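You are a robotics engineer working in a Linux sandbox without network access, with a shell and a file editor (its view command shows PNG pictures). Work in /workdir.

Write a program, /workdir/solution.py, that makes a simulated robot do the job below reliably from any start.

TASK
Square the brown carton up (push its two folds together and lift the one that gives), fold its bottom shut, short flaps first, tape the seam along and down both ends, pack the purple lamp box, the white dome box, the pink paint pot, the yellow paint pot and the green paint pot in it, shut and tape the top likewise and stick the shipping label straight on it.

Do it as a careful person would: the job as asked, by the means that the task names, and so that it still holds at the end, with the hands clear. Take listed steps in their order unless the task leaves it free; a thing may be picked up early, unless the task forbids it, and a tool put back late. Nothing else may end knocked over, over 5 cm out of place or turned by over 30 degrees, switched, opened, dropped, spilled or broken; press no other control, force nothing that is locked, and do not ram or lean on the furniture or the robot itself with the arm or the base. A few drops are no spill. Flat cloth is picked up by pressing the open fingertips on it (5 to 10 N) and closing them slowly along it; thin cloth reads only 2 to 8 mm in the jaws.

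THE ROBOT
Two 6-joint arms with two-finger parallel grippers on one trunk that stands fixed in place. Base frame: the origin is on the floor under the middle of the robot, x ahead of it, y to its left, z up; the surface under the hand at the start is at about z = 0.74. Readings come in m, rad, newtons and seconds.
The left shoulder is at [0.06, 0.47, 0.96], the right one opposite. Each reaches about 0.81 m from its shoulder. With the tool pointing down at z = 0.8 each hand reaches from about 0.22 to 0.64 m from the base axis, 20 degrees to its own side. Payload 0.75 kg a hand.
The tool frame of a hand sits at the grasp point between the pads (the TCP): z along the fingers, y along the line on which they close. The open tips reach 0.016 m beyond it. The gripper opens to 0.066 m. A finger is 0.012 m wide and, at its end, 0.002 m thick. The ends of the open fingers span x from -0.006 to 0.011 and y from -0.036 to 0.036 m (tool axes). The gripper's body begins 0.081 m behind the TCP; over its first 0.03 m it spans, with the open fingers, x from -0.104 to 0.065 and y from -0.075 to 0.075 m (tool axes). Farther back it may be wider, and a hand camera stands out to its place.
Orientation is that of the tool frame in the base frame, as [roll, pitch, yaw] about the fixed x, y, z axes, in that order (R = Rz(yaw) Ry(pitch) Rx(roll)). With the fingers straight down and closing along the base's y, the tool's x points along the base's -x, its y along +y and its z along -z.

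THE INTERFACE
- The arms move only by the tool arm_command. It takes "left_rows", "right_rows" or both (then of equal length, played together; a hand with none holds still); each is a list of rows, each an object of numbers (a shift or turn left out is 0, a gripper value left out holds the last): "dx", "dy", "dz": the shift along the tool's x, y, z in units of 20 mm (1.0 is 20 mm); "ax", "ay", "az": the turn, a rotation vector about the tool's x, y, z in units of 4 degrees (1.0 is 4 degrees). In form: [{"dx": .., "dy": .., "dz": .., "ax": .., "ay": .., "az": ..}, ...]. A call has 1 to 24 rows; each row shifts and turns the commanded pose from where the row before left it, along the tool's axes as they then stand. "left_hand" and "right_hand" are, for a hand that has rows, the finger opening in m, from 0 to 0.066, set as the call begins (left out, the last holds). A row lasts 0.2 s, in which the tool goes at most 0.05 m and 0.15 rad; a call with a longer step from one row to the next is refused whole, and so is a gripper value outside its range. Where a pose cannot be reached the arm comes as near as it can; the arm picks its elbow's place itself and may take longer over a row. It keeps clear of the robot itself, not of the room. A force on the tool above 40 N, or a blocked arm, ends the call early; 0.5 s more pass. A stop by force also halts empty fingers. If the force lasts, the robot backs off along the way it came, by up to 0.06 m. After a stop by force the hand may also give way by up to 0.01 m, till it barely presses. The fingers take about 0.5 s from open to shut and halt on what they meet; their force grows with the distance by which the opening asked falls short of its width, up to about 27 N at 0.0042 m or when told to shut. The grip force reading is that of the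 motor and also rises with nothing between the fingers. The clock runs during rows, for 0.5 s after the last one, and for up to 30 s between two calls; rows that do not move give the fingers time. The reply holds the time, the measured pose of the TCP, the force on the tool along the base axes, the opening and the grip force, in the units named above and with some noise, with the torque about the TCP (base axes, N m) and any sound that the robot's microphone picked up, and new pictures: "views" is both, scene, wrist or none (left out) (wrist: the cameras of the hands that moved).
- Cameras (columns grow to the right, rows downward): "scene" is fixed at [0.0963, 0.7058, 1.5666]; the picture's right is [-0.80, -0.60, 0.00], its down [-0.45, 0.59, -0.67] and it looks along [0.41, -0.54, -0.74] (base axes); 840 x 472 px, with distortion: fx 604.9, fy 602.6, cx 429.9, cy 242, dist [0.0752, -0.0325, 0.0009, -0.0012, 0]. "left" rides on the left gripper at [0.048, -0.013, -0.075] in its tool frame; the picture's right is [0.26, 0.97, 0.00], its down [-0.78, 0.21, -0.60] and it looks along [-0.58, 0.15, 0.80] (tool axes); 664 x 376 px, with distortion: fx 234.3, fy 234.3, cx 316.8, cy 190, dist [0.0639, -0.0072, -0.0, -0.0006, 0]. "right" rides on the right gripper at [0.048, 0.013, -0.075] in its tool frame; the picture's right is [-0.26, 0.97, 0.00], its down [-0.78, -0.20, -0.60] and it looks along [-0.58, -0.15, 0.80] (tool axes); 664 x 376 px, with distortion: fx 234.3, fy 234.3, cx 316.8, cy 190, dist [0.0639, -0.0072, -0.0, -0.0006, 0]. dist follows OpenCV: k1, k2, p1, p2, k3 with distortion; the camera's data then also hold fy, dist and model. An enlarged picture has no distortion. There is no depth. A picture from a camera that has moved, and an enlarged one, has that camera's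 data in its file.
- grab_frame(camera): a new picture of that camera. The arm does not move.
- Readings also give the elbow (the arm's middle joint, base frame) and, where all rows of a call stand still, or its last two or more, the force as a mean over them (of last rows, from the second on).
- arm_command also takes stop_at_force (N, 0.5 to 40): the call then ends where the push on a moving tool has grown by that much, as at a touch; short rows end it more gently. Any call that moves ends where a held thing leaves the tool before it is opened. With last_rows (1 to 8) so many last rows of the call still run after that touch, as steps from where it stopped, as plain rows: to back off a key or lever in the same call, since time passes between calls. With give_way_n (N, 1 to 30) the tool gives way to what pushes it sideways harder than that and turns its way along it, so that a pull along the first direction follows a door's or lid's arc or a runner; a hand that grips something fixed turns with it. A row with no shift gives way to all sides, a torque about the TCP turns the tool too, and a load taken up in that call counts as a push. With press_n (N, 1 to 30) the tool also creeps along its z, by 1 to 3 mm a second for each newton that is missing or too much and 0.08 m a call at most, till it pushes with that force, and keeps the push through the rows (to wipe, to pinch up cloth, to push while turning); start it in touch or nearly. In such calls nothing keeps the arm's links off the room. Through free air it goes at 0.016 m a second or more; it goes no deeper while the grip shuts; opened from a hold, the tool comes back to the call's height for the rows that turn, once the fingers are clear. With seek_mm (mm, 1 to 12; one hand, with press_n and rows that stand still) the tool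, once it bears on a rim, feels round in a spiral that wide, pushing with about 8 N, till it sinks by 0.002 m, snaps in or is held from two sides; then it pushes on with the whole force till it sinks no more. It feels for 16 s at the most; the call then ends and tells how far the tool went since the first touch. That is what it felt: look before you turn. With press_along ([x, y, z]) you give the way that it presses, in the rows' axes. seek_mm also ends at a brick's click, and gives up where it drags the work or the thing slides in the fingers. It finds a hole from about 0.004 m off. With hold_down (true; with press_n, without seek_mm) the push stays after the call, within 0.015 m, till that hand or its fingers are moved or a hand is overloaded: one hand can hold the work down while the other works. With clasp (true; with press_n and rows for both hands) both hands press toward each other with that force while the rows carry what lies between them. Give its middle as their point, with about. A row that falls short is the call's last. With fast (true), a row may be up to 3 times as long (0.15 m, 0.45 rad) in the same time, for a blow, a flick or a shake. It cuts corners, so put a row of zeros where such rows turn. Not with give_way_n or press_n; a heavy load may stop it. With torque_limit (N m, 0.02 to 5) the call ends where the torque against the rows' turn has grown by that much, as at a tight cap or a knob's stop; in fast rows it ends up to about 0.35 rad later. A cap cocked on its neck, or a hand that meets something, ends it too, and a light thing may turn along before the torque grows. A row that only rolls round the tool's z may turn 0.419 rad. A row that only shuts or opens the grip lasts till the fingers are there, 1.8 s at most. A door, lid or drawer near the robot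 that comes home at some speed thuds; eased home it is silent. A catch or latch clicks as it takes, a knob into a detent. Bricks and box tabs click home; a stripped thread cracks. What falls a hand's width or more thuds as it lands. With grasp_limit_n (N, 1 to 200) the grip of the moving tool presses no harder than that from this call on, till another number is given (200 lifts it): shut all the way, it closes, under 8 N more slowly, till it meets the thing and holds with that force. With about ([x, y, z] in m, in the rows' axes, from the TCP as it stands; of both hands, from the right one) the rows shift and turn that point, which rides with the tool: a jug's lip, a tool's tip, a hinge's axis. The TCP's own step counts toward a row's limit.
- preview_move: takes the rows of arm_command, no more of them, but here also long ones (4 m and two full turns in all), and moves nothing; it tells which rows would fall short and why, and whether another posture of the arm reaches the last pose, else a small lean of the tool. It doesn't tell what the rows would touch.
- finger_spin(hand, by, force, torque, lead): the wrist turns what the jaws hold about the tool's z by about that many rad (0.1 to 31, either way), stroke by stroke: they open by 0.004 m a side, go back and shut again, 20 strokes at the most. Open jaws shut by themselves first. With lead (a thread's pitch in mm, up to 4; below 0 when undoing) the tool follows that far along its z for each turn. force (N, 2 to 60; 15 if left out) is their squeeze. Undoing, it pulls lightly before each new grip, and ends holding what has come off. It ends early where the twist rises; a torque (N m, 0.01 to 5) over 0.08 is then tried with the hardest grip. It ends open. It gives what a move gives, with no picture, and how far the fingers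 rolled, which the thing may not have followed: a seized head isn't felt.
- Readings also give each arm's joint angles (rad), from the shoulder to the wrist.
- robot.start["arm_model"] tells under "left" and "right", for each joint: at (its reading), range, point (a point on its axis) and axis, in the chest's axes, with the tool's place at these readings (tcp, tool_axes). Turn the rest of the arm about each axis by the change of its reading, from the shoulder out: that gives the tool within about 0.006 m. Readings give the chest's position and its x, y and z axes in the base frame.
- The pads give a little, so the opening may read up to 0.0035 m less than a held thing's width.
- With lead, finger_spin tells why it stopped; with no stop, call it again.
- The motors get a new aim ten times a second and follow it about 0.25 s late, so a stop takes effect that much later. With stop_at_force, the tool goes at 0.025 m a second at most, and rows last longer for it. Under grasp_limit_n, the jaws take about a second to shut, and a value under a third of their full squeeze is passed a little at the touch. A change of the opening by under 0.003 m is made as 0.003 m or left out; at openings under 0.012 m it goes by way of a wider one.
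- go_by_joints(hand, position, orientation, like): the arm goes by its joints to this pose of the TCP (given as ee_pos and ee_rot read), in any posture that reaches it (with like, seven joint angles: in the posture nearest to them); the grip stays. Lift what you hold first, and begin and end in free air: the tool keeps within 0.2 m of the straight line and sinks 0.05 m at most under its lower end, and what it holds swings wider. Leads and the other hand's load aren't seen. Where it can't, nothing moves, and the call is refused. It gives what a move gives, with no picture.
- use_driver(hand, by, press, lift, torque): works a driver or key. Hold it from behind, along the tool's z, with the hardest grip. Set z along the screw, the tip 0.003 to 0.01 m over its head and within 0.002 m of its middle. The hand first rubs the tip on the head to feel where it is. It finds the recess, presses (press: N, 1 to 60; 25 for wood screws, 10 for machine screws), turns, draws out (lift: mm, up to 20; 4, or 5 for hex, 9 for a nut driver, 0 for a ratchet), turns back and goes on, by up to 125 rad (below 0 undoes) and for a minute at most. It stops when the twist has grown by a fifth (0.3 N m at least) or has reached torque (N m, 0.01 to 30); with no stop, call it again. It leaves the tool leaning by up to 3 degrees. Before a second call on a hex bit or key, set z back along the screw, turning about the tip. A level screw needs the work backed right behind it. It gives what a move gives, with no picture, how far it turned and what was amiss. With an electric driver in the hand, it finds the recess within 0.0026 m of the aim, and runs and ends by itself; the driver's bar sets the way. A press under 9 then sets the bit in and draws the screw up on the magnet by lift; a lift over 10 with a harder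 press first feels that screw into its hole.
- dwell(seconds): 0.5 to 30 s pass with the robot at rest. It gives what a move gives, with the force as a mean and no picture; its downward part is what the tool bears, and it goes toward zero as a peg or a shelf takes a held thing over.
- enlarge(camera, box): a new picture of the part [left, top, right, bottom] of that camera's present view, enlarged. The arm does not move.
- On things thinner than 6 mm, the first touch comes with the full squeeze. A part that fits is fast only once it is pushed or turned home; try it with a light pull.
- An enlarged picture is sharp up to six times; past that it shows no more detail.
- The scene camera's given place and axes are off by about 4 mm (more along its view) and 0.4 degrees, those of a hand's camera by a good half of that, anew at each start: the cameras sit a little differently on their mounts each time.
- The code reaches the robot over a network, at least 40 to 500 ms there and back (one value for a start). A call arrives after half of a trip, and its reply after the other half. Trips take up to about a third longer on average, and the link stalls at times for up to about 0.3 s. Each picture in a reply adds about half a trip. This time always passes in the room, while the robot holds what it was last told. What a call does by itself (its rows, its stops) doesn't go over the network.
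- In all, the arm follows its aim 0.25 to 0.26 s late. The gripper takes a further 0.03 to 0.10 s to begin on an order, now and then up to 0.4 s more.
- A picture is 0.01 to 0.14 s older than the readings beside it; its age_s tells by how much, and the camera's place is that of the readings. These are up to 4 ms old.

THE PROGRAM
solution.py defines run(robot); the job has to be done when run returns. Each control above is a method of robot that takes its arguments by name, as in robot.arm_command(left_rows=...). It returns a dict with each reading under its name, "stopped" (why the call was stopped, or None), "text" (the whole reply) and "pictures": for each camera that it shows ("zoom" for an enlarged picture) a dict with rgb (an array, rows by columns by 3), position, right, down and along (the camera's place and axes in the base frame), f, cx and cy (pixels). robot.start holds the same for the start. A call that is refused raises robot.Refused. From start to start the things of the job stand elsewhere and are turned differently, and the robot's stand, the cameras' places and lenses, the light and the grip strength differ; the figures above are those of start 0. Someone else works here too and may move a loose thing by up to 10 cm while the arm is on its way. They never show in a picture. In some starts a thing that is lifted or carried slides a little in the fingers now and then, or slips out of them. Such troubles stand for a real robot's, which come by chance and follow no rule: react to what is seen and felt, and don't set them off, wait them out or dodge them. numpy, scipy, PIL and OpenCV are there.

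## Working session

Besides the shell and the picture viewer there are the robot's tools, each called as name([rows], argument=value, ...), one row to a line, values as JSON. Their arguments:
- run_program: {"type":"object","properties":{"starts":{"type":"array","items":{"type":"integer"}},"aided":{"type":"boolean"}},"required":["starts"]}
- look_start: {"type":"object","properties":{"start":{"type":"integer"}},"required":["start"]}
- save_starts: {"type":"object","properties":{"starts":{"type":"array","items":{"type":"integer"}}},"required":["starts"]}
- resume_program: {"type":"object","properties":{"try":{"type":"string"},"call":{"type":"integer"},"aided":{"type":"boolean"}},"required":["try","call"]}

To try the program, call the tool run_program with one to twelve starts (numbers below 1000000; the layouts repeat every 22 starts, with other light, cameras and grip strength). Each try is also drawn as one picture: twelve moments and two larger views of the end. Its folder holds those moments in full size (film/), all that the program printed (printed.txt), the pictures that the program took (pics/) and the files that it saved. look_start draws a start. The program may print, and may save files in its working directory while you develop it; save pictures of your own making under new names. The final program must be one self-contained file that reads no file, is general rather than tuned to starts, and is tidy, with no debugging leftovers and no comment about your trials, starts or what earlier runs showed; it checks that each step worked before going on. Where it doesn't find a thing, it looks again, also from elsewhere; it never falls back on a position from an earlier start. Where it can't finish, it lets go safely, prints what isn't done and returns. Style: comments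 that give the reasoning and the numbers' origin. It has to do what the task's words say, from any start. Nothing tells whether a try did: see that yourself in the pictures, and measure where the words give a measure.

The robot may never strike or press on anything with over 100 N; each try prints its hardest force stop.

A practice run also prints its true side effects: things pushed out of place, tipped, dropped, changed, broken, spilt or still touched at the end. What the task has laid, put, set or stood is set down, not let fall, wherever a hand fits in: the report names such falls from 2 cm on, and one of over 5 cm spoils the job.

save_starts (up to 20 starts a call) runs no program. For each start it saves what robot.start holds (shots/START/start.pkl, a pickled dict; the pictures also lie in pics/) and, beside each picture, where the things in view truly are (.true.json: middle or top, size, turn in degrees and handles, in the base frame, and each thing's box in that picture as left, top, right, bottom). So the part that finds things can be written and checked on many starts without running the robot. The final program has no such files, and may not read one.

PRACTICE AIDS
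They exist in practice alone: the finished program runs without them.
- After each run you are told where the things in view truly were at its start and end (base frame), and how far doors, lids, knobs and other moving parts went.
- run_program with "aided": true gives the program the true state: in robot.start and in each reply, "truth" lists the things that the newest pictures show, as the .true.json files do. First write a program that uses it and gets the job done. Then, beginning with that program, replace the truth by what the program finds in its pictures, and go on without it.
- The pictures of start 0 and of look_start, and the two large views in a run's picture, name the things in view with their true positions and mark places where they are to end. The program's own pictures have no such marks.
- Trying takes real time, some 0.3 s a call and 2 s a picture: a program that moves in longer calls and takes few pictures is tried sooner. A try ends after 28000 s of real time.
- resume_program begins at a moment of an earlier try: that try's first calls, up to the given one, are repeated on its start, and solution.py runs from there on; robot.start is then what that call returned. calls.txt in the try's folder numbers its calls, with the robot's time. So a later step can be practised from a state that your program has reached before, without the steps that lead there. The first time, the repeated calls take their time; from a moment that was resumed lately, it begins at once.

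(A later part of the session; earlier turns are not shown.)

```bash
cd /workdir; cat src/a_core.py src/b_rig.py
```

```text
import numpy as np
import cv2
from scipy.ndimage import gaussian_filter, map_coordinates
from scipy.optimize import least_squares
from scipy.spatial.distance import cdist
from scipy.spatial.transform import Rotation

X, Y, Z = np.eye(3)
TABLE = 0.74                      # height of the table top, from the job's description
HANDS = ("left", "right")
OTHER = {"left": "right", "right": "left"}


class Trouble(Exception):
    """A step did not work and could not be put right."""


# ---------------------------------------------------------------- geometry

def vec(*v):
    return np.array(v, float)


def unit(v):
    v = np.asarray(v, float)
    return v / np.linalg.norm(v)


def turn(axis, degrees):
    x, y, z = unit(axis)
    K, a = np.array([[0, -z, y], [z, 0, -x], [-y, x, 0]]), np.radians(degrees)[..., None, None]
    return np.eye(3) + np.sin(a) * K + (1 - np.cos(a)) * K @ K


def apply(R, v):
    return (R @ np.asarray(v, float)[..., None])[..., 0]


def grid(*ranges):
    """All combinations of the values, one flat array to each range."""
    return [values.ravel() for values in np.meshgrid(*ranges, indexing="ij")]


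def rotvec(R):
    return Rotation.from_matrix(R).as_rotvec()


def from_rotvec(v):
    return Rotation.from_rotvec(v).as_matrix()


def rot_about(i, j, a):
    """The turn of axis i toward axis j by a (rad), for one angle or an array of them."""
    R = np.zeros(np.shape(a) + (3, 3))
    R[..., 3 - i - j, 3 - i - j] = 1
    R[..., i, i] = R[..., j, j] = np.cos(a)
    R[..., j, i] = np.sin(a)
    R[..., i, j] = -R[..., j, i]
    return R


def rot_z(a):
    return rot_about(0, 1, a)


def rot_y(a):
    return rot_about(2, 0, a)


def axes_zy(z, y):
    """Tool axes with the fingers along z, closing as nearly along y as that allows."""
    z = unit(z)
    y = unit(np.asarray(y, float) - z * np.dot(y, z))
    return np.c_[np.cross(y, z), y, z]


def axes_zx(z, x):
    z = unit(z)
    x = unit(np.asarray(x, float) - z * np.dot(x, z))
    return np.c_[x, np.cross(z, x), z]


class Pose:
    """A rigid frame, or an array of them. pose * other chains frames; pose(points) maps points out of it."""

    def __init__(self, p=(0, 0, 0), R=None):
        self.p = np.array(p, float)
        self.R = np.eye(3) if R is None else np.array(R, float)
        if self.p.shape != self.R.shape[:-1]:
            shape = np.broadcast_shapes(self.p.shape, self.R.shape[:-1])
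            self.p, self.R = np.broadcast_to(self.p, shape), np.broadcast_to(self.R, shape + (3,))

    def __mul__(self, other):
        return Pose(self(other.p), self.R @ other.R)

    def __call__(self, points):
        return apply(self.R, points) + self.p

    def __getitem__(self, index):
        return Pose(self.p[index], self.R[index])

    def inv(self):
        back = np.swapaxes(self.R, -1, -2)
        return Pose(-apply(back, self.p), back)

    def shifted(self, d):
        return Pose(self.p + np.asarray(d, float), self.R)

    def turned(self, axis, degrees, about=None):
        Q = turn(axis, degrees)
        c = self.p if about is None else np.asarray(about, float)
        return Pose(c + apply(Q, self.p - c), Q @ self.R)

    def toward(self, other, t):
        return Pose(self.p + (other.p - self.p) * t,
                    self.R @ from_rotvec(rotvec(self.R.T @ other.R) * t))

    def gap(self, other):
        """Distance (m) and angle (degrees) to another pose."""
        return (np.linalg.norm(other.p - self.p),
                np.degrees(np.linalg.norm(rotvec(self.R.T @ other.R))))


def stack(poses):
    """Poses, or arrays of them, side by side along a new last index."""
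    return Pose(np.stack(np.broadcast_arrays(*[pose.p for pose in poses]), -2),
                np.stack(np.broadcast_arrays(*[pose.R for pose in poses]), -3))


# -------------------------------------------------------------- kinematics
# Link lengths and joint ranges are those of robot.start["arm_model"] with all joints at zero.
# The third of its seven joints is fixed, so six are kept here.

READ_SHOULDER = {"left": vec(0.06, 0.47, 0.96), "right": vec(0.06, -0.47, 0.96)}
SHOULDER = dict(READ_SHOULDER)            # where the shoulders truly are, once the arms are calibrated
SENSE = {"left": -1, "right": 1}          # the left arm's waist and rolls count the other way
UPPER_ARM, FOREARM, WRIST_TO_TCP = vec(0.0595, 0, 0.3), 0.3, 0.1998
JOINT_MIN = vec(-3.054, -1.815, 0.035, -3.054, -1.833, -3.054)
JOINT_MAX = vec(3.054, 1.222, 3.107, 3.054, 2.199, 3.054)


def links(hand, q):
    """Origins and axes of upper arm, forearm, wrist and tool, for one set of angles or many."""
    s, q = SENSE[hand], np.asarray(q, float)
    upper = rot_z(s * q[..., 0]) @ rot_y(q[..., 1])
    elbow = SHOULDER[hand] + upper @ UPPER_ARM
    fore = upper @ rot_y(q[..., 2])
    wrist = elbow + fore[..., 2] * FOREARM
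    rolled = fore @ rot_z(s * q[..., 3])
    R = rolled @ rot_y(q[..., 4]) @ rot_z(s * q[..., 5])
    origins = np.stack([SHOULDER[hand] + 0 * elbow, elbow, wrist, wrist + R[..., 2] * WRIST_TO_TCP], -2)
    return origins, np.stack([upper, fore, rolled, R], -3)


def chain(hand, q):
    """The tool's pose, the joints' axes and a point on each."""
    s, (origins, (upper, fore, rolled, R)) = SENSE[hand], links(hand, q)
    axes = np.array([s * Z, upper[:, 1], upper[:, 1], s * fore[:, 2], rolled[:, 1], s * R[:, 2]])
    return Pose(origins[3], R), axes, origins[[0, 0, 1, 2, 2, 2]]


def forward(hand, q):
    origins, axes = links(hand, q)
    return Pose(origins[..., 3, :], axes[..., 3, :, :])


def as_read(hand, q):
    """The tool's pose as the robot reckons it from these readings."""
    return forward(hand, q).shifted(READ_SHOULDER[hand] - SHOULDER[hand])


def inverse(hand, p, R):
    """The two elbow-up joint sets (wrist bent one way or the other) for poses; NaN if too far."""
    s = SENSE[hand]
    w = p - R[..., 2] * WRIST_TO_TCP - SHOULDER[hand]
    upper, kink = np.linalg.norm(UPPER_ARM), np.arctan2(UPPER_ARM[0], UPPER_ARM[2])
    c = ((w * w).sum(-1) - upper ** 2 - FOREARM ** 2) / (2 * upper * FOREARM)
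    bend, waist = np.arccos(np.where(np.abs(c) <= 1, c, np.nan)), np.arctan2(w[..., 1], w[..., 0])
    lean = (np.arctan2(np.hypot(w[..., 0], w[..., 1]), w[..., 2])
            - np.arctan2(FOREARM * np.sin(bend), upper + FOREARM * np.cos(bend)))
    M = np.swapaxes(rot_z(waist) @ rot_y(lean + bend), -1, -2) @ R
    return np.array([np.stack([s * waist, lean - kink, bend + kink, s * np.arctan2(k * M[..., 1, 2], k * M[..., 0, 2]),
                               k * np.arccos(np.clip(M[..., 2, 2], -1, 1)),
                               s * np.arctan2(k * M[..., 2, 1], -k * M[..., 2, 0])], -1) for k in (1, -1)])


def postures(hand, pose):
    return [q for q in inverse(hand, pose.p, pose.R) if np.isfinite(q).all()]


def nearest_posture(hand, pose, q):
    found = postures(hand, pose)
    return min(found, key=lambda other: np.abs(other - q).sum()) if found else None


def force_torque(hand, q, force, point):
    """The torque on each joint of a force that acts at a point given in the tool's frame."""
    pose, axes, points = chain(hand, q)
    return (axes * np.cross(pose(point) - points, force)).sum(1)


def gravity_torque(hand, q):
    """Weight's torque on each joint, with rough link masses for an arm of this size."""
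    pose, axes, points = chain(hand, q)
    shoulder, elbow, wrist = points[1], points[2], points[3]
    masses = ((1, 0.79, shoulder + (elbow - shoulder) * 0.68), (2, 0.73, elbow + (wrist - elbow) * 0.62),
              (4, 0.67, wrist + pose.R[:, 2] * 0.082))
    torque = np.zeros(6)
    for last, mass, at in masses:
        arm = np.cross(at - points[:last + 1], -9.81 * mass * Z)
        torque[:last + 1] += (axes[:last + 1] * arm).sum(1)
    return torque


# ----------------------------------------------------------------- cameras

class View:
    """A picture with the place and lens of its camera."""

    def __init__(self, picture):
        self.rgb = np.asarray(picture["rgb"])
        self.given = Pose(picture["position"], Rotation.from_matrix(
            np.c_[picture["right"], picture["down"], picture["along"]]).as_matrix())
        self.pose = self.given
        self.focal = vec(picture["f"], picture.get("fy", picture["f"]))
        self.centre = vec(picture["cx"], picture["cy"])
        self.dist = np.array(picture.get("dist", np.zeros(5)), float)
        self.size = vec(self.rgb.shape[1], self.rgb.shape[0])

    def project(self, points, pose=None):
        """Pixels of points; those behind the camera or far outside its field land off the picture."""
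        pose = pose or self.pose
        v = (np.atleast_2d(points) - pose.p) @ pose.R
        depth = np.maximum(v[:, 2], 1e-6)
        x, y = np.clip(v[:, 0] / depth, -2, 2), np.clip(v[:, 1] / depth, -2, 2)
        k1, k2, p1, p2, k3 = self.dist
        r2 = np.minimum(x * x + y * y, 4.0)
        g = 1 + r2 * (k1 + r2 * (k2 + r2 * k3))
        uv = np.c_[x * g + 2 * p1 * x * y + p2 * (r2 + 2 * x * x),
                   y * g + p1 * (r2 + 2 * y * y) + 2 * p2 * x * y] * self.focal + self.centre
        uv[v[:, 2] < 0.005] = -1000
        return uv

    def rays(self, pixels):
        K = np.array([[self.focal[0], 0, self.centre[0]], [0, self.focal[1], self.centre[1]], [0, 0, 1]])
        flat = cv2.undistortPoints(np.asarray(pixels, float).reshape(-1, 1, 2), K, self.dist).reshape(-1, 2)
        d = np.c_[flat, np.ones(len(flat))] @ self.pose.R.T
        return d / np.linalg.norm(d, axis=1, keepdims=True)

    def at_height(self, pixels, z):
        d = self.rays(pixels)
        return self.pose.p + d * ((z - self.pose.p[2]) / d[:, 2])[:, None]

    def inside(self, uv, border=0):
        return ((uv >= border) & (uv <= self.size - 1 - border)).all(-1)

    def sample(self, image, uv):
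        return map_coordinates(image, [uv[..., 1], uv[..., 0]], order=1, cval=np.nan)

    def plan(self, image, z, x_range, y_range, cell):
        """The image laid out on the level plane z: rows run along x, columns along y."""
        xs, ys = np.arange(*x_range, cell), np.arange(*y_range, cell)
        uv = self.project(np.stack(grid(xs, ys, [z]), -1)).reshape(len(xs), len(ys), 2).astype(np.float32)
        return cv2.remap(image, uv[..., 0], uv[..., 1], cv2.INTER_LINEAR), self.inside(uv)


# ------------------------------------------------------------------ motion

# A moving joint trails its aim by its friction, and sags under its load; both were measured from
# the readings of slow moves (degrees, and degrees per N m of weight's torque).
FRICTION = np.radians(vec(0.20, 0.65, 0.35, 0.20, 0.27, 0.20))
FRICTION_BY_LOAD = np.radians(vec(0, 0.075, 0.03, 0, 0, 0))
SAG = np.radians(vec(0, 0.21, 0.07, 0.3, 0.3, 0))
GIVE = np.radians(vec(0.3, 0.21, 0.09, 0.3, 0.3, 4.5))       # how far a joint yields to 1 N m from outside
OPEN = 0.066
TIP = vec(0.0045, 0, 0.016)       # midway between the fingertips, in the tool's frame
DOWN = axes_zy(-Z, Y)


class Arm:
    """One arm. Poses and joint angles here are the true ones: the readings plus `offset`."""

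    def __init__(self, hand):
        self.hand = hand
        self.offset = np.zeros(6)     # true joint angles less their readings
        self.mount = Pose()           # the hand camera's true place, in its given frame
        self.q = None                 # joint angles last aimed at
        self.drive = np.zeros(6)      # which way each joint was last driven, from -1 to 1
        self.trim = np.zeros(6)       # further lead, learnt from the readings while settling
        self.sent = None              # the pose that the robot holds as its command
        self.width = OPEN
        self.load = []                # what it carries, as boxes in the tool's frame
        self.weight = (0.0, TIP)      # the weight of that (N), and where it acts

    @property
    def aim(self):
        return forward(self.hand, self.q)

    def slack(self, q):
        """How far (rad) the joints are from their stops; a straight elbow counts as a stop."""
        read = q - self.offset
        return min(np.min(read - JOINT_MIN), np.min(JOINT_MAX - read), read[2] - 0.25)

    def solve(self, pose, near=None):
        q = nearest_posture(self.hand, pose, self.q if near is None else near)
        if q is None or self.slack(q) < 0.02:
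            raise Trouble(f"the {self.hand} hand cannot reach {np.round(pose.p, 3)}")
        return q

    def pressing(self, q, force, point=TIP):
        """The angles to aim at so that, held at q by what it touches, the tool exerts this force."""
        return q + GIVE * force_torque(self.hand, q, force, point)

    def command(self, q):
        """The pose to command so that the arm comes to the joint angles q."""
        # A joint's lead swings over within a tenth of a degree of travel the other way.
        self.drive = np.clip(self.drive + (q - self.q) / np.radians(0.1), -1, 1)
        self.q = q
        own, carried = gravity_torque(self.hand, q), force_torque(self.hand, q, -Z * self.weight[0], self.weight[1])
        lead = self.drive * (FRICTION + FRICTION_BY_LOAD * np.abs(own + carried)) - SAG * own - GIVE * carried + self.trim
        read = np.clip(q - self.offset + lead, JOINT_MIN + 0.005, JOINT_MAX - 0.005)
        read[2] = max(read[2], 0.21)
        return as_read(self.hand, read)

    def row(self, q):
        """The row of arm_command that leads on to q (its units are 20 mm and 4 degrees)."""
        target = self.command(q)
        # A swing of the lead can overrun a row's limit (50 mm, 8.6 degrees); the next row makes it up.
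        excess = max(np.array(self.sent.gap(target)) / (0.049, 8.4))
        if excess > 1:
            target = self.sent.toward(target, 1 / excess)
        step, self.sent = self.sent.inv() * target, target
        values = np.r_[step.p / 0.02, np.degrees(rotvec(step.R)) / 4]
        return dict(zip(("dx", "dy", "dz", "ax", "ay", "az"), map(float, values)))


class Rig:
    """Both arms and the cameras, with the errors of their readings taken out."""

    def __init__(self, robot):
        self.robot = robot
        self.arms = {hand: Arm(hand) for hand in HANDS}
        self.left, self.right = self.arms["left"], self.arms["right"]
        self.scene = View(robot.start["pictures"]["scene"])
        self.scene_fix = Pose()       # the scene camera's true place, in its given frame
        self.reply = robot.start
        self.heard = ""               # the sounds since this was last emptied
        for arm in self.arms.values():
            arm.q = self.joints(arm.hand)
            arm.width = self.reply[arm.hand + "_width"]

    def call(self, name, **arguments):
        reply = getattr(self.robot, name)(**arguments)
        if "left_ee_pos" in reply:
            self.reply = reply
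        self.heard += "".join(line for line in reply.get("text", "").splitlines() if line.startswith("heard"))
        return reply

    def read_joints(self, hand):
        return np.array(self.reply[hand + "_joint angles"], float)[[0, 1, 3, 4, 5, 6]]

    def joints(self, hand):
        return self.read_joints(hand) + self.arms[hand].offset

    def at(self, hand):
        """Where the tool truly is."""
        return forward(hand, self.joints(hand))

    def opening(self, hand):
        return self.reply[hand + "_width"]

    def jump(self, hand, q):
        """Go by joints. This also makes the robot's command known exactly, which rows never do."""
        arm = self.arms[hand]
        before, target = arm.q, arm.command(q)
        try:
            reply = self.call("go_by_joints", hand=hand, position=target.p.tolist(), like=np.insert(q - arm.offset, 2, 0.0).tolist(),
                              orientation=Rotation.from_matrix(target.R).as_euler("xyz").tolist())
        except self.robot.Refused as refusal:
            arm.q = before
            raise Trouble(f"the {hand} arm would not go by its joints ({refusal})") from None
        arm.sent = target
        return reply

    def play(self, tracks, widths=None, **options):
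        """Run lists of joint angles, one entry to a row of 0.2 s, for one hand or both."""
        count = len(next(iter(tracks.values())))
        size = int(np.ceil(count / np.ceil(count / 24)))
        for first in range(0, count, size):
            arguments = dict(options)
            for hand, track in tracks.items():
                arm = self.arms[hand]
                arguments[hand + "_rows"] = [arm.row(q) for q in track[first:first + size]]
                if widths and widths.get(hand) is not None:
                    arm.width = arguments[hand + "_hand"] = float(widths[hand])
            if first + size < count:
                arguments.pop("views", None)
            reply = self.call("arm_command", **arguments)
            if reply["stopped"] or "out of reach" in reply["text"]:
                self.after_stop(tracks, reply)
        return reply

    def after_stop(self, hands, reply):
        for hand in hands:
            arm = self.arms[hand]
            arm.q, arm.trim = self.joints(hand), np.zeros(6)
            self.jump(hand, arm.q)
        raise Trouble(f"a move was stopped ({reply['stopped'] or 'out of reach'})")

    def travel(self, hand, way, **options):
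        """Go through postures by the joints. Rows cannot pass a straight wrist, so go_by_joints does that part."""
        arm, plain = self.arms[hand], []
        for a, b in zip([arm.q] + way, way):
            q = np.linspace(a, b, 60)
            q = q[np.abs(q[:, 4] - arm.offset[4]) < 0.2]
            if len(q):
                self.move(**{hand: plain + [q[0]]}, **options)
                for between_ends in np.linspace(q[0], q[-1], int(np.abs(q[-1] - q[0]).max() / 0.8) + 2)[1:]:
                    self.jump(hand, between_ends)
                plain = []
            plain.append(b)
        self.move(**{hand: plain}, **options)

    def move(self, left=None, right=None, speed=0.15, spin=35, hold=0, widths=None, by_joints=False, **options):
        """Take the hands through poses, in step with each other, easing in and out.

        speed is in m/s and spin in degrees/s. Between poses the tool goes straight, or with
        by_joints the joints do; then joint angles may be given in place of poses."""
        ways = {hand: way if isinstance(way, list) else [way]
                for hand, way in zip(HANDS, (left, right)) if way is not None}
        legs = max([len(way) for way in ways.values()], default=1)
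        for hand in widths or {}:
            ways.setdefault(hand, [self.arms[hand].q])
        fine = {hand: self.trace(hand, way + way[-1:] * (legs - len(way)), by_joints) for hand, way in ways.items()}
        # The time for each fine step is set by whichever hand, or joint, needs longest for it.
        steps = np.full(len(next(iter(fine.values()))) - 1, 1e-6)
        for hand, track in fine.items():
            poses = [forward(hand, q) for q in track]
            gaps = np.array([a.gap(b) for a, b in zip(poses, poses[1:])])
            swing = np.degrees(np.abs(np.diff(track, axis=0)).max(1))
            steps = np.max([steps, gaps[:, 0] / speed, gaps[:, 1] / spin, swing / (1.5 * spin)], axis=0)
        clock = np.r_[0, np.cumsum(steps)]
        rows = int(np.ceil(clock[-1] / 0.2 + 1.2))
        pace = np.ones(rows)
        pace[[0, -1]] = 0.4           # an abrupt start or stop makes the soft joints overshoot
        times = np.r_[np.cumsum(pace) / pace.sum(), np.ones(hold)] * clock[-1]
        tracks = {hand: list(np.array([np.interp(times, clock, joint) for joint in track.T]).T)
                  for hand, track in fine.items()}
        return self.play(tracks, widths, **options)

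    def trace(self, hand, way, by_joints, pieces=16):
        """Joint angles in fine steps along a way, from the present aim on."""
        arm = self.arms[hand]
        track = [arm.q]
        for goal in way:
            begin = track[-1]
            shares = np.arange(1, pieces + 1) / pieces
            if by_joints or not isinstance(goal, Pose):
                end = arm.solve(goal, begin) if isinstance(goal, Pose) else goal
                track += [begin + (end - begin) * t for t in shares]
                continue
            for t in shares:
                track.append(arm.solve(forward(hand, begin).toward(goal, t), track[-1]))
                if np.abs(track[-1] - track[-2]).max() > 1.2:
                    raise Trouble(f"the {hand} wrist would have to flip on its way")
        return np.array(track)

    def grip(self, hand, width, **options):
        self.play({hand: [self.arms[hand].q] * 3}, {hand: width}, **options)
        return self.opening(hand)

    def look(self, camera, around=None):
        """A new picture; with points `around`, the scene camera's is enlarged to just hold them."""
        if around is None:
            return self.view(camera, self.call("grab_frame", camera=camera)["pictures"][camera])
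        uv = self.scene.project(around, self.scene.given * self.scene_fix)
        box = np.r_[np.maximum(uv.min(0), 0), np.minimum(uv.max(0), self.scene.size - 1)]
        return self.view(camera, self.call("enlarge", camera=camera, box=[int(v) for v in box])["pictures"]["zoom"])

    def view(self, camera, picture):
        """A picture just taken, with the true place of its camera and the arms as they stand in it."""
        view = View(picture)
        view.camera, view.read = camera, {hand: self.read_joints(hand) for hand in HANDS}
        view.opening = {hand: self.opening(hand) for hand in HANDS}
        if camera != "scene":
            view.given = as_read(camera, view.read[camera]).inv() * view.given
        self.place(view)
        return view

    def place(self, view):
        arm = self.arms.get(view.camera)
        view.pose = forward(arm.hand, view.read[arm.hand] + arm.offset) * view.given * arm.mount if arm else view.given * self.scene_fix
```

```bash
cd /workdir; cat src/c_carton.py src/e_plan.py
```

```text
# ------------------------------------------------------- the carton's shape
# Measured on enlarged pictures of the flat carton. Its frame sits in the middle of the inner face
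# of the "front" wall, the long one that lies on the table at first: x runs along that wall to the
# left, y across the tube to the "back" wall, z from the bottom flaps to the top flaps.

LONG, WIDE, BOARD = 0.24, 0.17, 0.004
HALF_LONG_WALL, HALF_SHORT_WALL, FLAP, SLOT = 0.051, 0.047, 0.085, 0.003
DECK, STANDING = HALF_LONG_WALL + BOARD / 2, HALF_LONG_WALL + FLAP     # from the middle to a shut end, an open end
FLAT = 2.0                        # degrees that the flat carton stands open
WALLS = ("front", "left", "back", "right")
LONG_WALLS, SHORT_WALLS = WALLS[::2], WALLS[1::2]
LYING = np.c_[Y, Z, X]            # the frame's axes as the carton lies at first, turned straight


class Slab:
    """A box: its frame and half sizes."""

    def __init__(self, pose, half, name=""):
        self.pose, self.half, self.name = pose, np.array(half, float), name

    def corners(self):
        return self.pose(np.array([[i, j, k] for i in (-1, 1) for j in (-1, 1) for k in (-1, 1)]) * self.half)

    def crossed(self, eye, points, grow=0.0):
        """Whether the sight lines from the eye to the points pass through the box."""
        o = (eye - self.pose.p) @ self.pose.R
        d = (points - eye) @ self.pose.R
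        d = np.where(np.abs(d) < 1e-9, 1e-9, d)
        a, b = (-self.half - grow - o) / d, (self.half + grow - o) / d
        enter, leave = np.minimum(a, b).max(1), np.maximum(a, b).min(1)
        return (enter < leave) & (enter < 1) & (leave > 0)

    def distance(self, points):
        return np.linalg.norm(np.maximum(np.abs((points - self.pose.p) @ self.pose.R) - self.half, 0), axis=1)


class Carton:
    """The carton's place, how far it stands open, and how far each flap is folded in (degrees)."""

    def __init__(self, pose, opened=FLAT, flaps=None):
        self.pose, self.opened = pose, opened
        self.flaps = {(wall, end): 0.0 for wall in WALLS for end in (-1, 1)}
        self.flaps.update(flaps or {})

    def wall(self, name):
        """A wall's frame (x along it, y inward, z up the tube), half length and half height."""
        a = np.radians(self.opened)
        side = vec(-np.cos(a), np.sin(a), 0)
        start, along, length = {
            "front": (-X * LONG / 2, X, LONG), "left": (X * LONG / 2, side, WIDE),
            "back": (X * LONG / 2 + side * WIDE, -X, LONG), "right": (-X * LONG / 2 + side * WIDE, -side, WIDE)}[name]
        inward = np.cross(Z, along)
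        frame = Pose(start + along * length / 2 - inward * BOARD / 2, np.c_[along, inward, Z])
        return self.pose * frame, length / 2, HALF_LONG_WALL if length == LONG else HALF_SHORT_WALL

    def flap(self, name, end):
        """A flap's frame on its crease (z out along the flap, y inward) and half its length."""
        frame, half, height = self.wall(name)
        tilt = turn(X, -self.flaps[name, end])
        return frame * Pose(Z * end * height, tilt if end > 0 else turn(Y, 180) @ tilt), half - SLOT

    def folded(self, flaps):
        return Carton(self.pose, self.opened, {**self.flaps, **flaps})

    @property
    def middle(self):
        """The carton's axes at the middle of the tube."""
        return self.pose * Pose(turn(Z, -self.opened) @ -X * WIDE / 2)

    @property
    def stands(self):
        return abs(self.pose.R[2, 2]) > 0.7

    @property
    def shut(self):
        """Whether the bottom is taped, which also holds the tube square. Only taped flaps are at just 90 degrees."""
        return self.flaps["front", -1] == 90

    @property
    def end_up(self):
        return 1 if self.pose.R[2, 2] > 0 else -1

    @property
    def deck(self):
        """The middle of the upper end's outside once it is shut: x along the seam, z up."""
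        return self.middle * Pose(R=turn(X, 90 - 90 * self.end_up)) * Pose(Z * DECK)

    def slabs(self):
        found = []
        for name in WALLS:
            frame, half, height = self.wall(name)
            found.append(Slab(frame, (half, BOARD / 2, height), (name, 0)))
            for end in (-1, 1):
                frame, half = self.flap(name, end)
                found.append(Slab(frame * Pose(Z * FLAP / 2), (half, BOARD / 2, FLAP / 2), (name, end)))
        return found


def flat_carton(x, y, yaw):
    """The flat carton with the middle of its outline at x, y."""
    R = rot_z(yaw) @ LYING
    return Carton(Pose(vec(x, y, TABLE + BOARD) + R[:, 0] * WIDE / 2, R))


def upright_carton(x, y, yaw, end_up, flaps=None):
    """The squared carton on its open top flaps (end_up -1), or on its shut bottom (end_up 1)."""
    middle = Pose((x, y, TABLE + (DECK if end_up > 0 else STANDING)), rot_z(yaw) @ turn(X, 90 - 90 * end_up))
    shut = {(wall, -1): 90.0 for wall in WALLS} if end_up > 0 else {}
    return Carton(middle * Pose(-Y * WIDE / 2), 90.0, {**shut, **(flaps or {})})


# ------------------------------------------------------------------ colours

def brownness(rgb):
    """Near 1 on card in any light, near 0 or below on the grey table and the black robot."""
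    c = np.asarray(rgb, np.float32)
    r, g, b = c[..., 0], c[..., 1], c[..., 2]
    # Card reads about (170, 130, 85): half its red is missing in blue, and green lies midway.
    tint = (r - b) / (r + 20)
    return tint / 0.42


def card_mask(rgb):
    c = np.asarray(rgb, np.float32)
    r, g, b = c[..., 0], c[..., 1], c[..., 2]
    share = (g - b) / np.maximum(r - b, 1)
    return (brownness(rgb) > 0.5) & (share > 0.3) & (share < 0.8) & (r > 45)


# --------------------------------------------------------------- clearance
# The robot keeps clear of nothing in the room, so every motion is first tried on a model in which
# the arms and the things are sets of boxes.

def block(x, y, z, pose=Pose(), name=""):
    """A box from its ranges, in mm, along the axes of a frame."""
    ranges = np.array([x, y, z]) / 1000
    return Slab(pose * Pose(ranges.mean(1)), (ranges[:, 1] - ranges[:, 0]) / 2, name)


# Measured on pictures of the arms. The links are numbered as links() returns them.
BODY = [(0, block((-35, 35), (-50, 50), (0, 300))), (0, block((-25, 90), (-50, 50), (265, 335))),
        (1, block((-28, 28), (-50, 50), (-30, 60))), (1, block((-22, 22), (-24, 24), (60, 200))),
        (2, block((-30, 30), (-42, 42), (-110, 25))),
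        (3, block((-42, 42), (-42, 42), (-232, -145))), (3, block((-38, 27), (-38, 38), (-145, -100))),
        (3, block((-19, 21), (-77, 77), (-105, -72))),           # the fingers' rail
        (3, block((-112, -60), (-27, 27), (-142, -93))), (3, block((-62, -35), (-18, 18), (-150, -110))),
        (3, block((20, 63), (-26, 26), (-95, -68)))]             # the two cameras and their stalk
# A finger in slices from its tip back: the range along the tool's x, the thickness, the range along z.
FINGER = [((-2, 11), 3, (11, 16)), ((-4, 12), 6, (3, 11)), ((-8, 15), 10, (-7, 3)), ((-12, 18), 14, (-18, -7)),
          ((-16, 21), 19, (-30, -18)), ((-21, 25), 25, (-45, -30)), ((-27, 29), 33, (-72, -45))]
ROOM = [block((190, 1200), (-900, 900), (600, 740), name="table"),
        block((-300, 195), (-700, 700), (600, 832), name="platform")]


class Shape:
    """Boxes through the moments of a motion: centres and axes by moment and box, and half sizes."""

    def __init__(self, p, R, half):
        self.p, self.R, self.half = p, R, half

    @staticmethod
    def of(*moments):
        return Shape(np.array([[s.pose.p for s in slabs] for slabs in moments]),
                     np.array([[s.pose.R for s in slabs] for slabs in moments]),
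                     np.array([s.half for s in moments[0]]))

    @staticmethod
    def arm(hand, q, opening, load=(), tips=0):
        """An arm with what it carries, less the first `tips` slices of its fingers."""
        parts = BODY + [(3, slab) for slab in load]
        for x, thick, z in FINGER[tips:]:
            parts += [(3, block(x, sorted((k * opening * 500, k * (opening * 500 + thick))), z)) for k in (-1, 1)]
        origins, axes = links(hand, np.atleast_2d(q))
        link, local = [i for i, _ in parts], Shape.of([slab for _, slab in parts])
        axes = axes[:, link]
        return Shape(origins[:, link] + (axes @ local.p[0, :, :, None])[..., 0], axes @ local.R, local.half)

    def only(self, boxes):
        return Shape(self.p[:, boxes], self.R[:, boxes], self.half[boxes])

    def during(self, moments):
        return Shape(self.p[moments], self.R[moments], self.half) if len(self.p) > 1 else self

    def gaps(self, other, most=0.05):
        """For each moment the least gap to another shape: below zero where they overlap."""
        count, batch = max(len(self.p), len(other.p)), 1 + 100000 // (len(self.half) * len(other.half))
        if count > batch:             # in batches, to spare memory
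            return np.concatenate([self.during(slice(i, i + batch)).gaps(other.during(slice(i, i + batch)), most)
                                   for i in range(0, count, batch)])
        pa, Ra, pb, Rb = (np.broadcast_to(v, (count,) + v.shape[1:]) for v in (self.p, self.R, other.p, other.R))
        # Only pairs whose one box comes near the ball round the other are worked out in full.
        local = pa[:, None] @ Rb - (pb[:, :, None] @ Rb)
        outside = np.maximum(np.abs(local) - other.half[:, None], 0)
        k, j, i = np.nonzero((outside * outside).sum(-1) < (most + np.linalg.norm(self.half, axis=1)) ** 2)
        a, b = self.half[i], other.half[j]
        M = np.swapaxes(Ra[k, i], 1, 2) @ Rb[k, j]
        t = ((pb[k, j] - pa[k, i])[:, None] @ Ra[k, i])[:, 0]
        A, u, v = np.abs(M), [1, 2, 0], [2, 0, 1]
        # Two boxes are apart by the widest gap along a face's normal or across two edges.
        faces = np.maximum(np.abs(t) - a - (A @ b[..., None])[..., 0],
                           np.abs(t[:, None] @ M)[:, 0] - b - (a[:, None] @ A)[:, 0])
        edges = (np.abs(t[:, v, None] * M[:, u] - t[:, u, None] * M[:, v])
                 - a[:, u, None] * A[:, v] - a[:, v, None] * A[:, u]
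                 - b[:, None, u] * A[:, :, v] - b[:, None, v] * A[:, :, u] - 1e-5) / np.sqrt(np.maximum(1 - M * M, 1e-9))
        least = np.full(count, most)
        np.minimum.at(least, k, np.maximum(faces.max(1), edges.max((1, 2))))
        return least


def self_gaps(shape):
    """Gaps between a hand (past its wrist) and its own upper arm."""
    return shape.only(slice(7, None)).gaps(shape.only(slice(0, 3)))


def between(a, b, step=0.04):
    """Joint angles from a to b, close enough that no part of the arm moves more than about 2 cm."""
    count = int(np.abs((b - a) * [1, 1, 0.8, 0.45, 0.45, 0.3]).max() / step) + 2
    return np.linspace(a, b, count)


def strain(arm, q):
    """A cost for postures near the joints' stops, near full stretch or with the wrist straight."""
    read = q - arm.offset
    room = np.min([(read - JOINT_MIN).min(-1), (JOINT_MAX - read).min(-1),
                   0.5 * (read[..., 2] - 0.25), np.abs(read[..., 4]) + 0.05], axis=0)
    return np.where(room > 0.1, 3 * np.maximum(1 - room / 0.45, 0) ** 2, np.inf)


def crowding(gap, least=0.004, ample=0.022):
    """A cost for coming close to things."""
    return np.where(gap > least, 8 * np.maximum(1 - (gap - least) / (ample - least), 0) ** 2, np.inf)


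def all_tracks(arm, poses, cost, price=0.0, near=None):
    """For each run of poses (by candidate and step) its joint track and its cost.

    cost(q, step) prices postures; a run costs its own price and that of its dearest step."""
    q = inverse(arm.hand, poses.p, poses.R)
    count, q = q.shape[1], q.reshape(-1, *q.shape[2:])
    total = strain(arm, q).max(1) + np.resize(price, len(q))
    total[np.abs(np.diff(q, axis=1)).max((1, 2), initial=0) > 0.9] = np.inf
    if near is not None:
        total += 0.1 * np.nan_to_num(np.linalg.norm(q[:, 0] - near, axis=1))
    crowded = np.zeros(len(q))
    for step in range(q.shape[1]):
        alive = np.nonzero(np.isfinite(total + crowded))[0]
        if len(alive):
            crowded[alive] = np.maximum(crowded[alive], cost(q[alive, step], step))
    # Each run was tried with the wrist bent either way.
    better = np.argmin((total + crowded).reshape(2, count), 0) * count + np.arange(count)
    return q[better], (total + crowded)[better]


def best_track(arm, poses, cost, price=0.0, near=None):
    """The index, joint track and cost of the cheapest of these runs."""
    tracks, costs = all_tracks(arm, poses, cost, price, near)
    best = np.argmin(costs)
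    if not np.isfinite(costs[best]):
        raise Trouble(f"the {arm.hand} hand finds no room")
    return best, tracks[best], costs[best]


def best_chain(arm, stages, keep=2500):
    """The cheapest smooth track that takes one of the poses of each stage, and its dearest step.

    A stage is an array of poses, their prices and a function that prices postures."""
    layers = []
    for poses, price, cost in stages:
        q = inverse(arm.hand, poses.p, poses.R).reshape(-1, 6)
        own = strain(arm, q) + np.resize(price, len(q))
        alive = np.isfinite(own)
        q, own = q[alive], own[alive] + (cost(q[alive]) if alive.any() else 0)
        kept = np.argsort(own)[:min(keep, np.isfinite(own).sum())]
        if len(kept) == 0:
            raise Trouble(f"the {arm.hand} hand finds no room")
        q, own, total, source = q[kept], own[kept], own[kept], None
        if layers:
            leap = cdist(q, layers[-1][0], "sqeuclidean")
            ways = layers[-1][2] + np.where((leap < 0.8) & (np.outer(q[:, 4], layers[-1][0][:, 4]) > 0), 6 * leap, np.inf)
            total, source = own + ways.min(1), ways.argmin(1)
        layers.append((q, own, total, source))
    best, track, dearest = np.argmin(layers[-1][2]), [], 0
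    if not np.isfinite(layers[-1][2][best]):
        raise Trouble(f"the {arm.hand} hand finds no smooth way")
    for q, own, _, source in layers[::-1]:
        track.insert(0, q[best])
        dearest, best = max(dearest, own[best]), None if source is None else source[best]
    return np.array(track), dearest


RANDOM = np.random.default_rng(0)


def route(arm, goal, gaps):
    """Joint angles to go by on a clear way to the goal; gaps(q) tells the clearance of postures."""
    start = arm.q
    ends = gaps(np.array([start, goal]))

    def shortfall(way):
        """How far the way comes within 25 mm of things; near its ends it may be as close as they are."""
        q = np.concatenate([between(a, b) for a, b in zip([start] + way, way)])
        far, clear = [np.abs(q - end).max(1) for end in (start, goal)], gaps(q)
        wanted, least = (np.minimum(most, np.min([gap - 0.002 + slope * d for gap, d in zip(ends, far)], axis=0))
                         for most, slope in ((0.025, 0.06), (0.008, 0.01)))
        return np.max(wanted - clear) + 0.015 * np.any(clear < least - 0.001)

    def above(q):
        """No further stop, or one straight above this end of the way."""
        raised = [nearest_posture(arm.hand, forward(arm.hand, q).shifted(Z * up), q) for up in (0.06, 0.12)]
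        return [[]] + [[up] for up in raised if up is not None and arm.slack(up) > 0.1 and np.abs(up - q).max() < 0.9]

    best, stops = (shortfall([goal]), [goal]), [(head, tail) for head in above(start) for tail in above(goal)]
    for spread in (0.1, 0.25, 0.4, 0.6, 0.8, 1.0, 0.5, 0.7):
        if best[0] <= 0 or (best[0] < 0.008 and spread > 0.5):
            break
        ways = []
        for shares in [[0.5], [0.15, 0.85]] * 40:
            head, tail = stops[RANDOM.integers(len(stops))]
            a, b = (head or [start])[0], (tail or [goal])[0]
            # Ways round things mostly lead over them, with the upper arm leaning back.
            shift = (RANDOM.normal(size=6) * [0.6, 0.5, 0.6, 0.8, 0.8, 0.5] - [0, 0.5, 0.3, 0, 0, 0]) * spread
            vias = [a + (b - a) * t + shift + RANDOM.normal(size=6) * 0.25 * spread for t in shares]
            if min(map(arm.slack, vias)) > 0.1 and gaps(np.array(vias)).min() > 0.03:
                ways.append(head + vias + tail + [goal])
        ways.sort(key=lambda way: np.linalg.norm(np.diff([start] + way, axis=0), axis=1).sum())
        for way in ways[:25]:
            best = min(best, (shortfall(way), way), key=lambda tried: tried[0])
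            if best[0] <= 0:
                break
    if best[0] > 0.015:
        raise Trouble(f"no clear way was found for the {arm.hand} arm")
    log("route", round(best[0], 3), len(best[1])) if best[0] > 0.004 else None
    return best[1]
```

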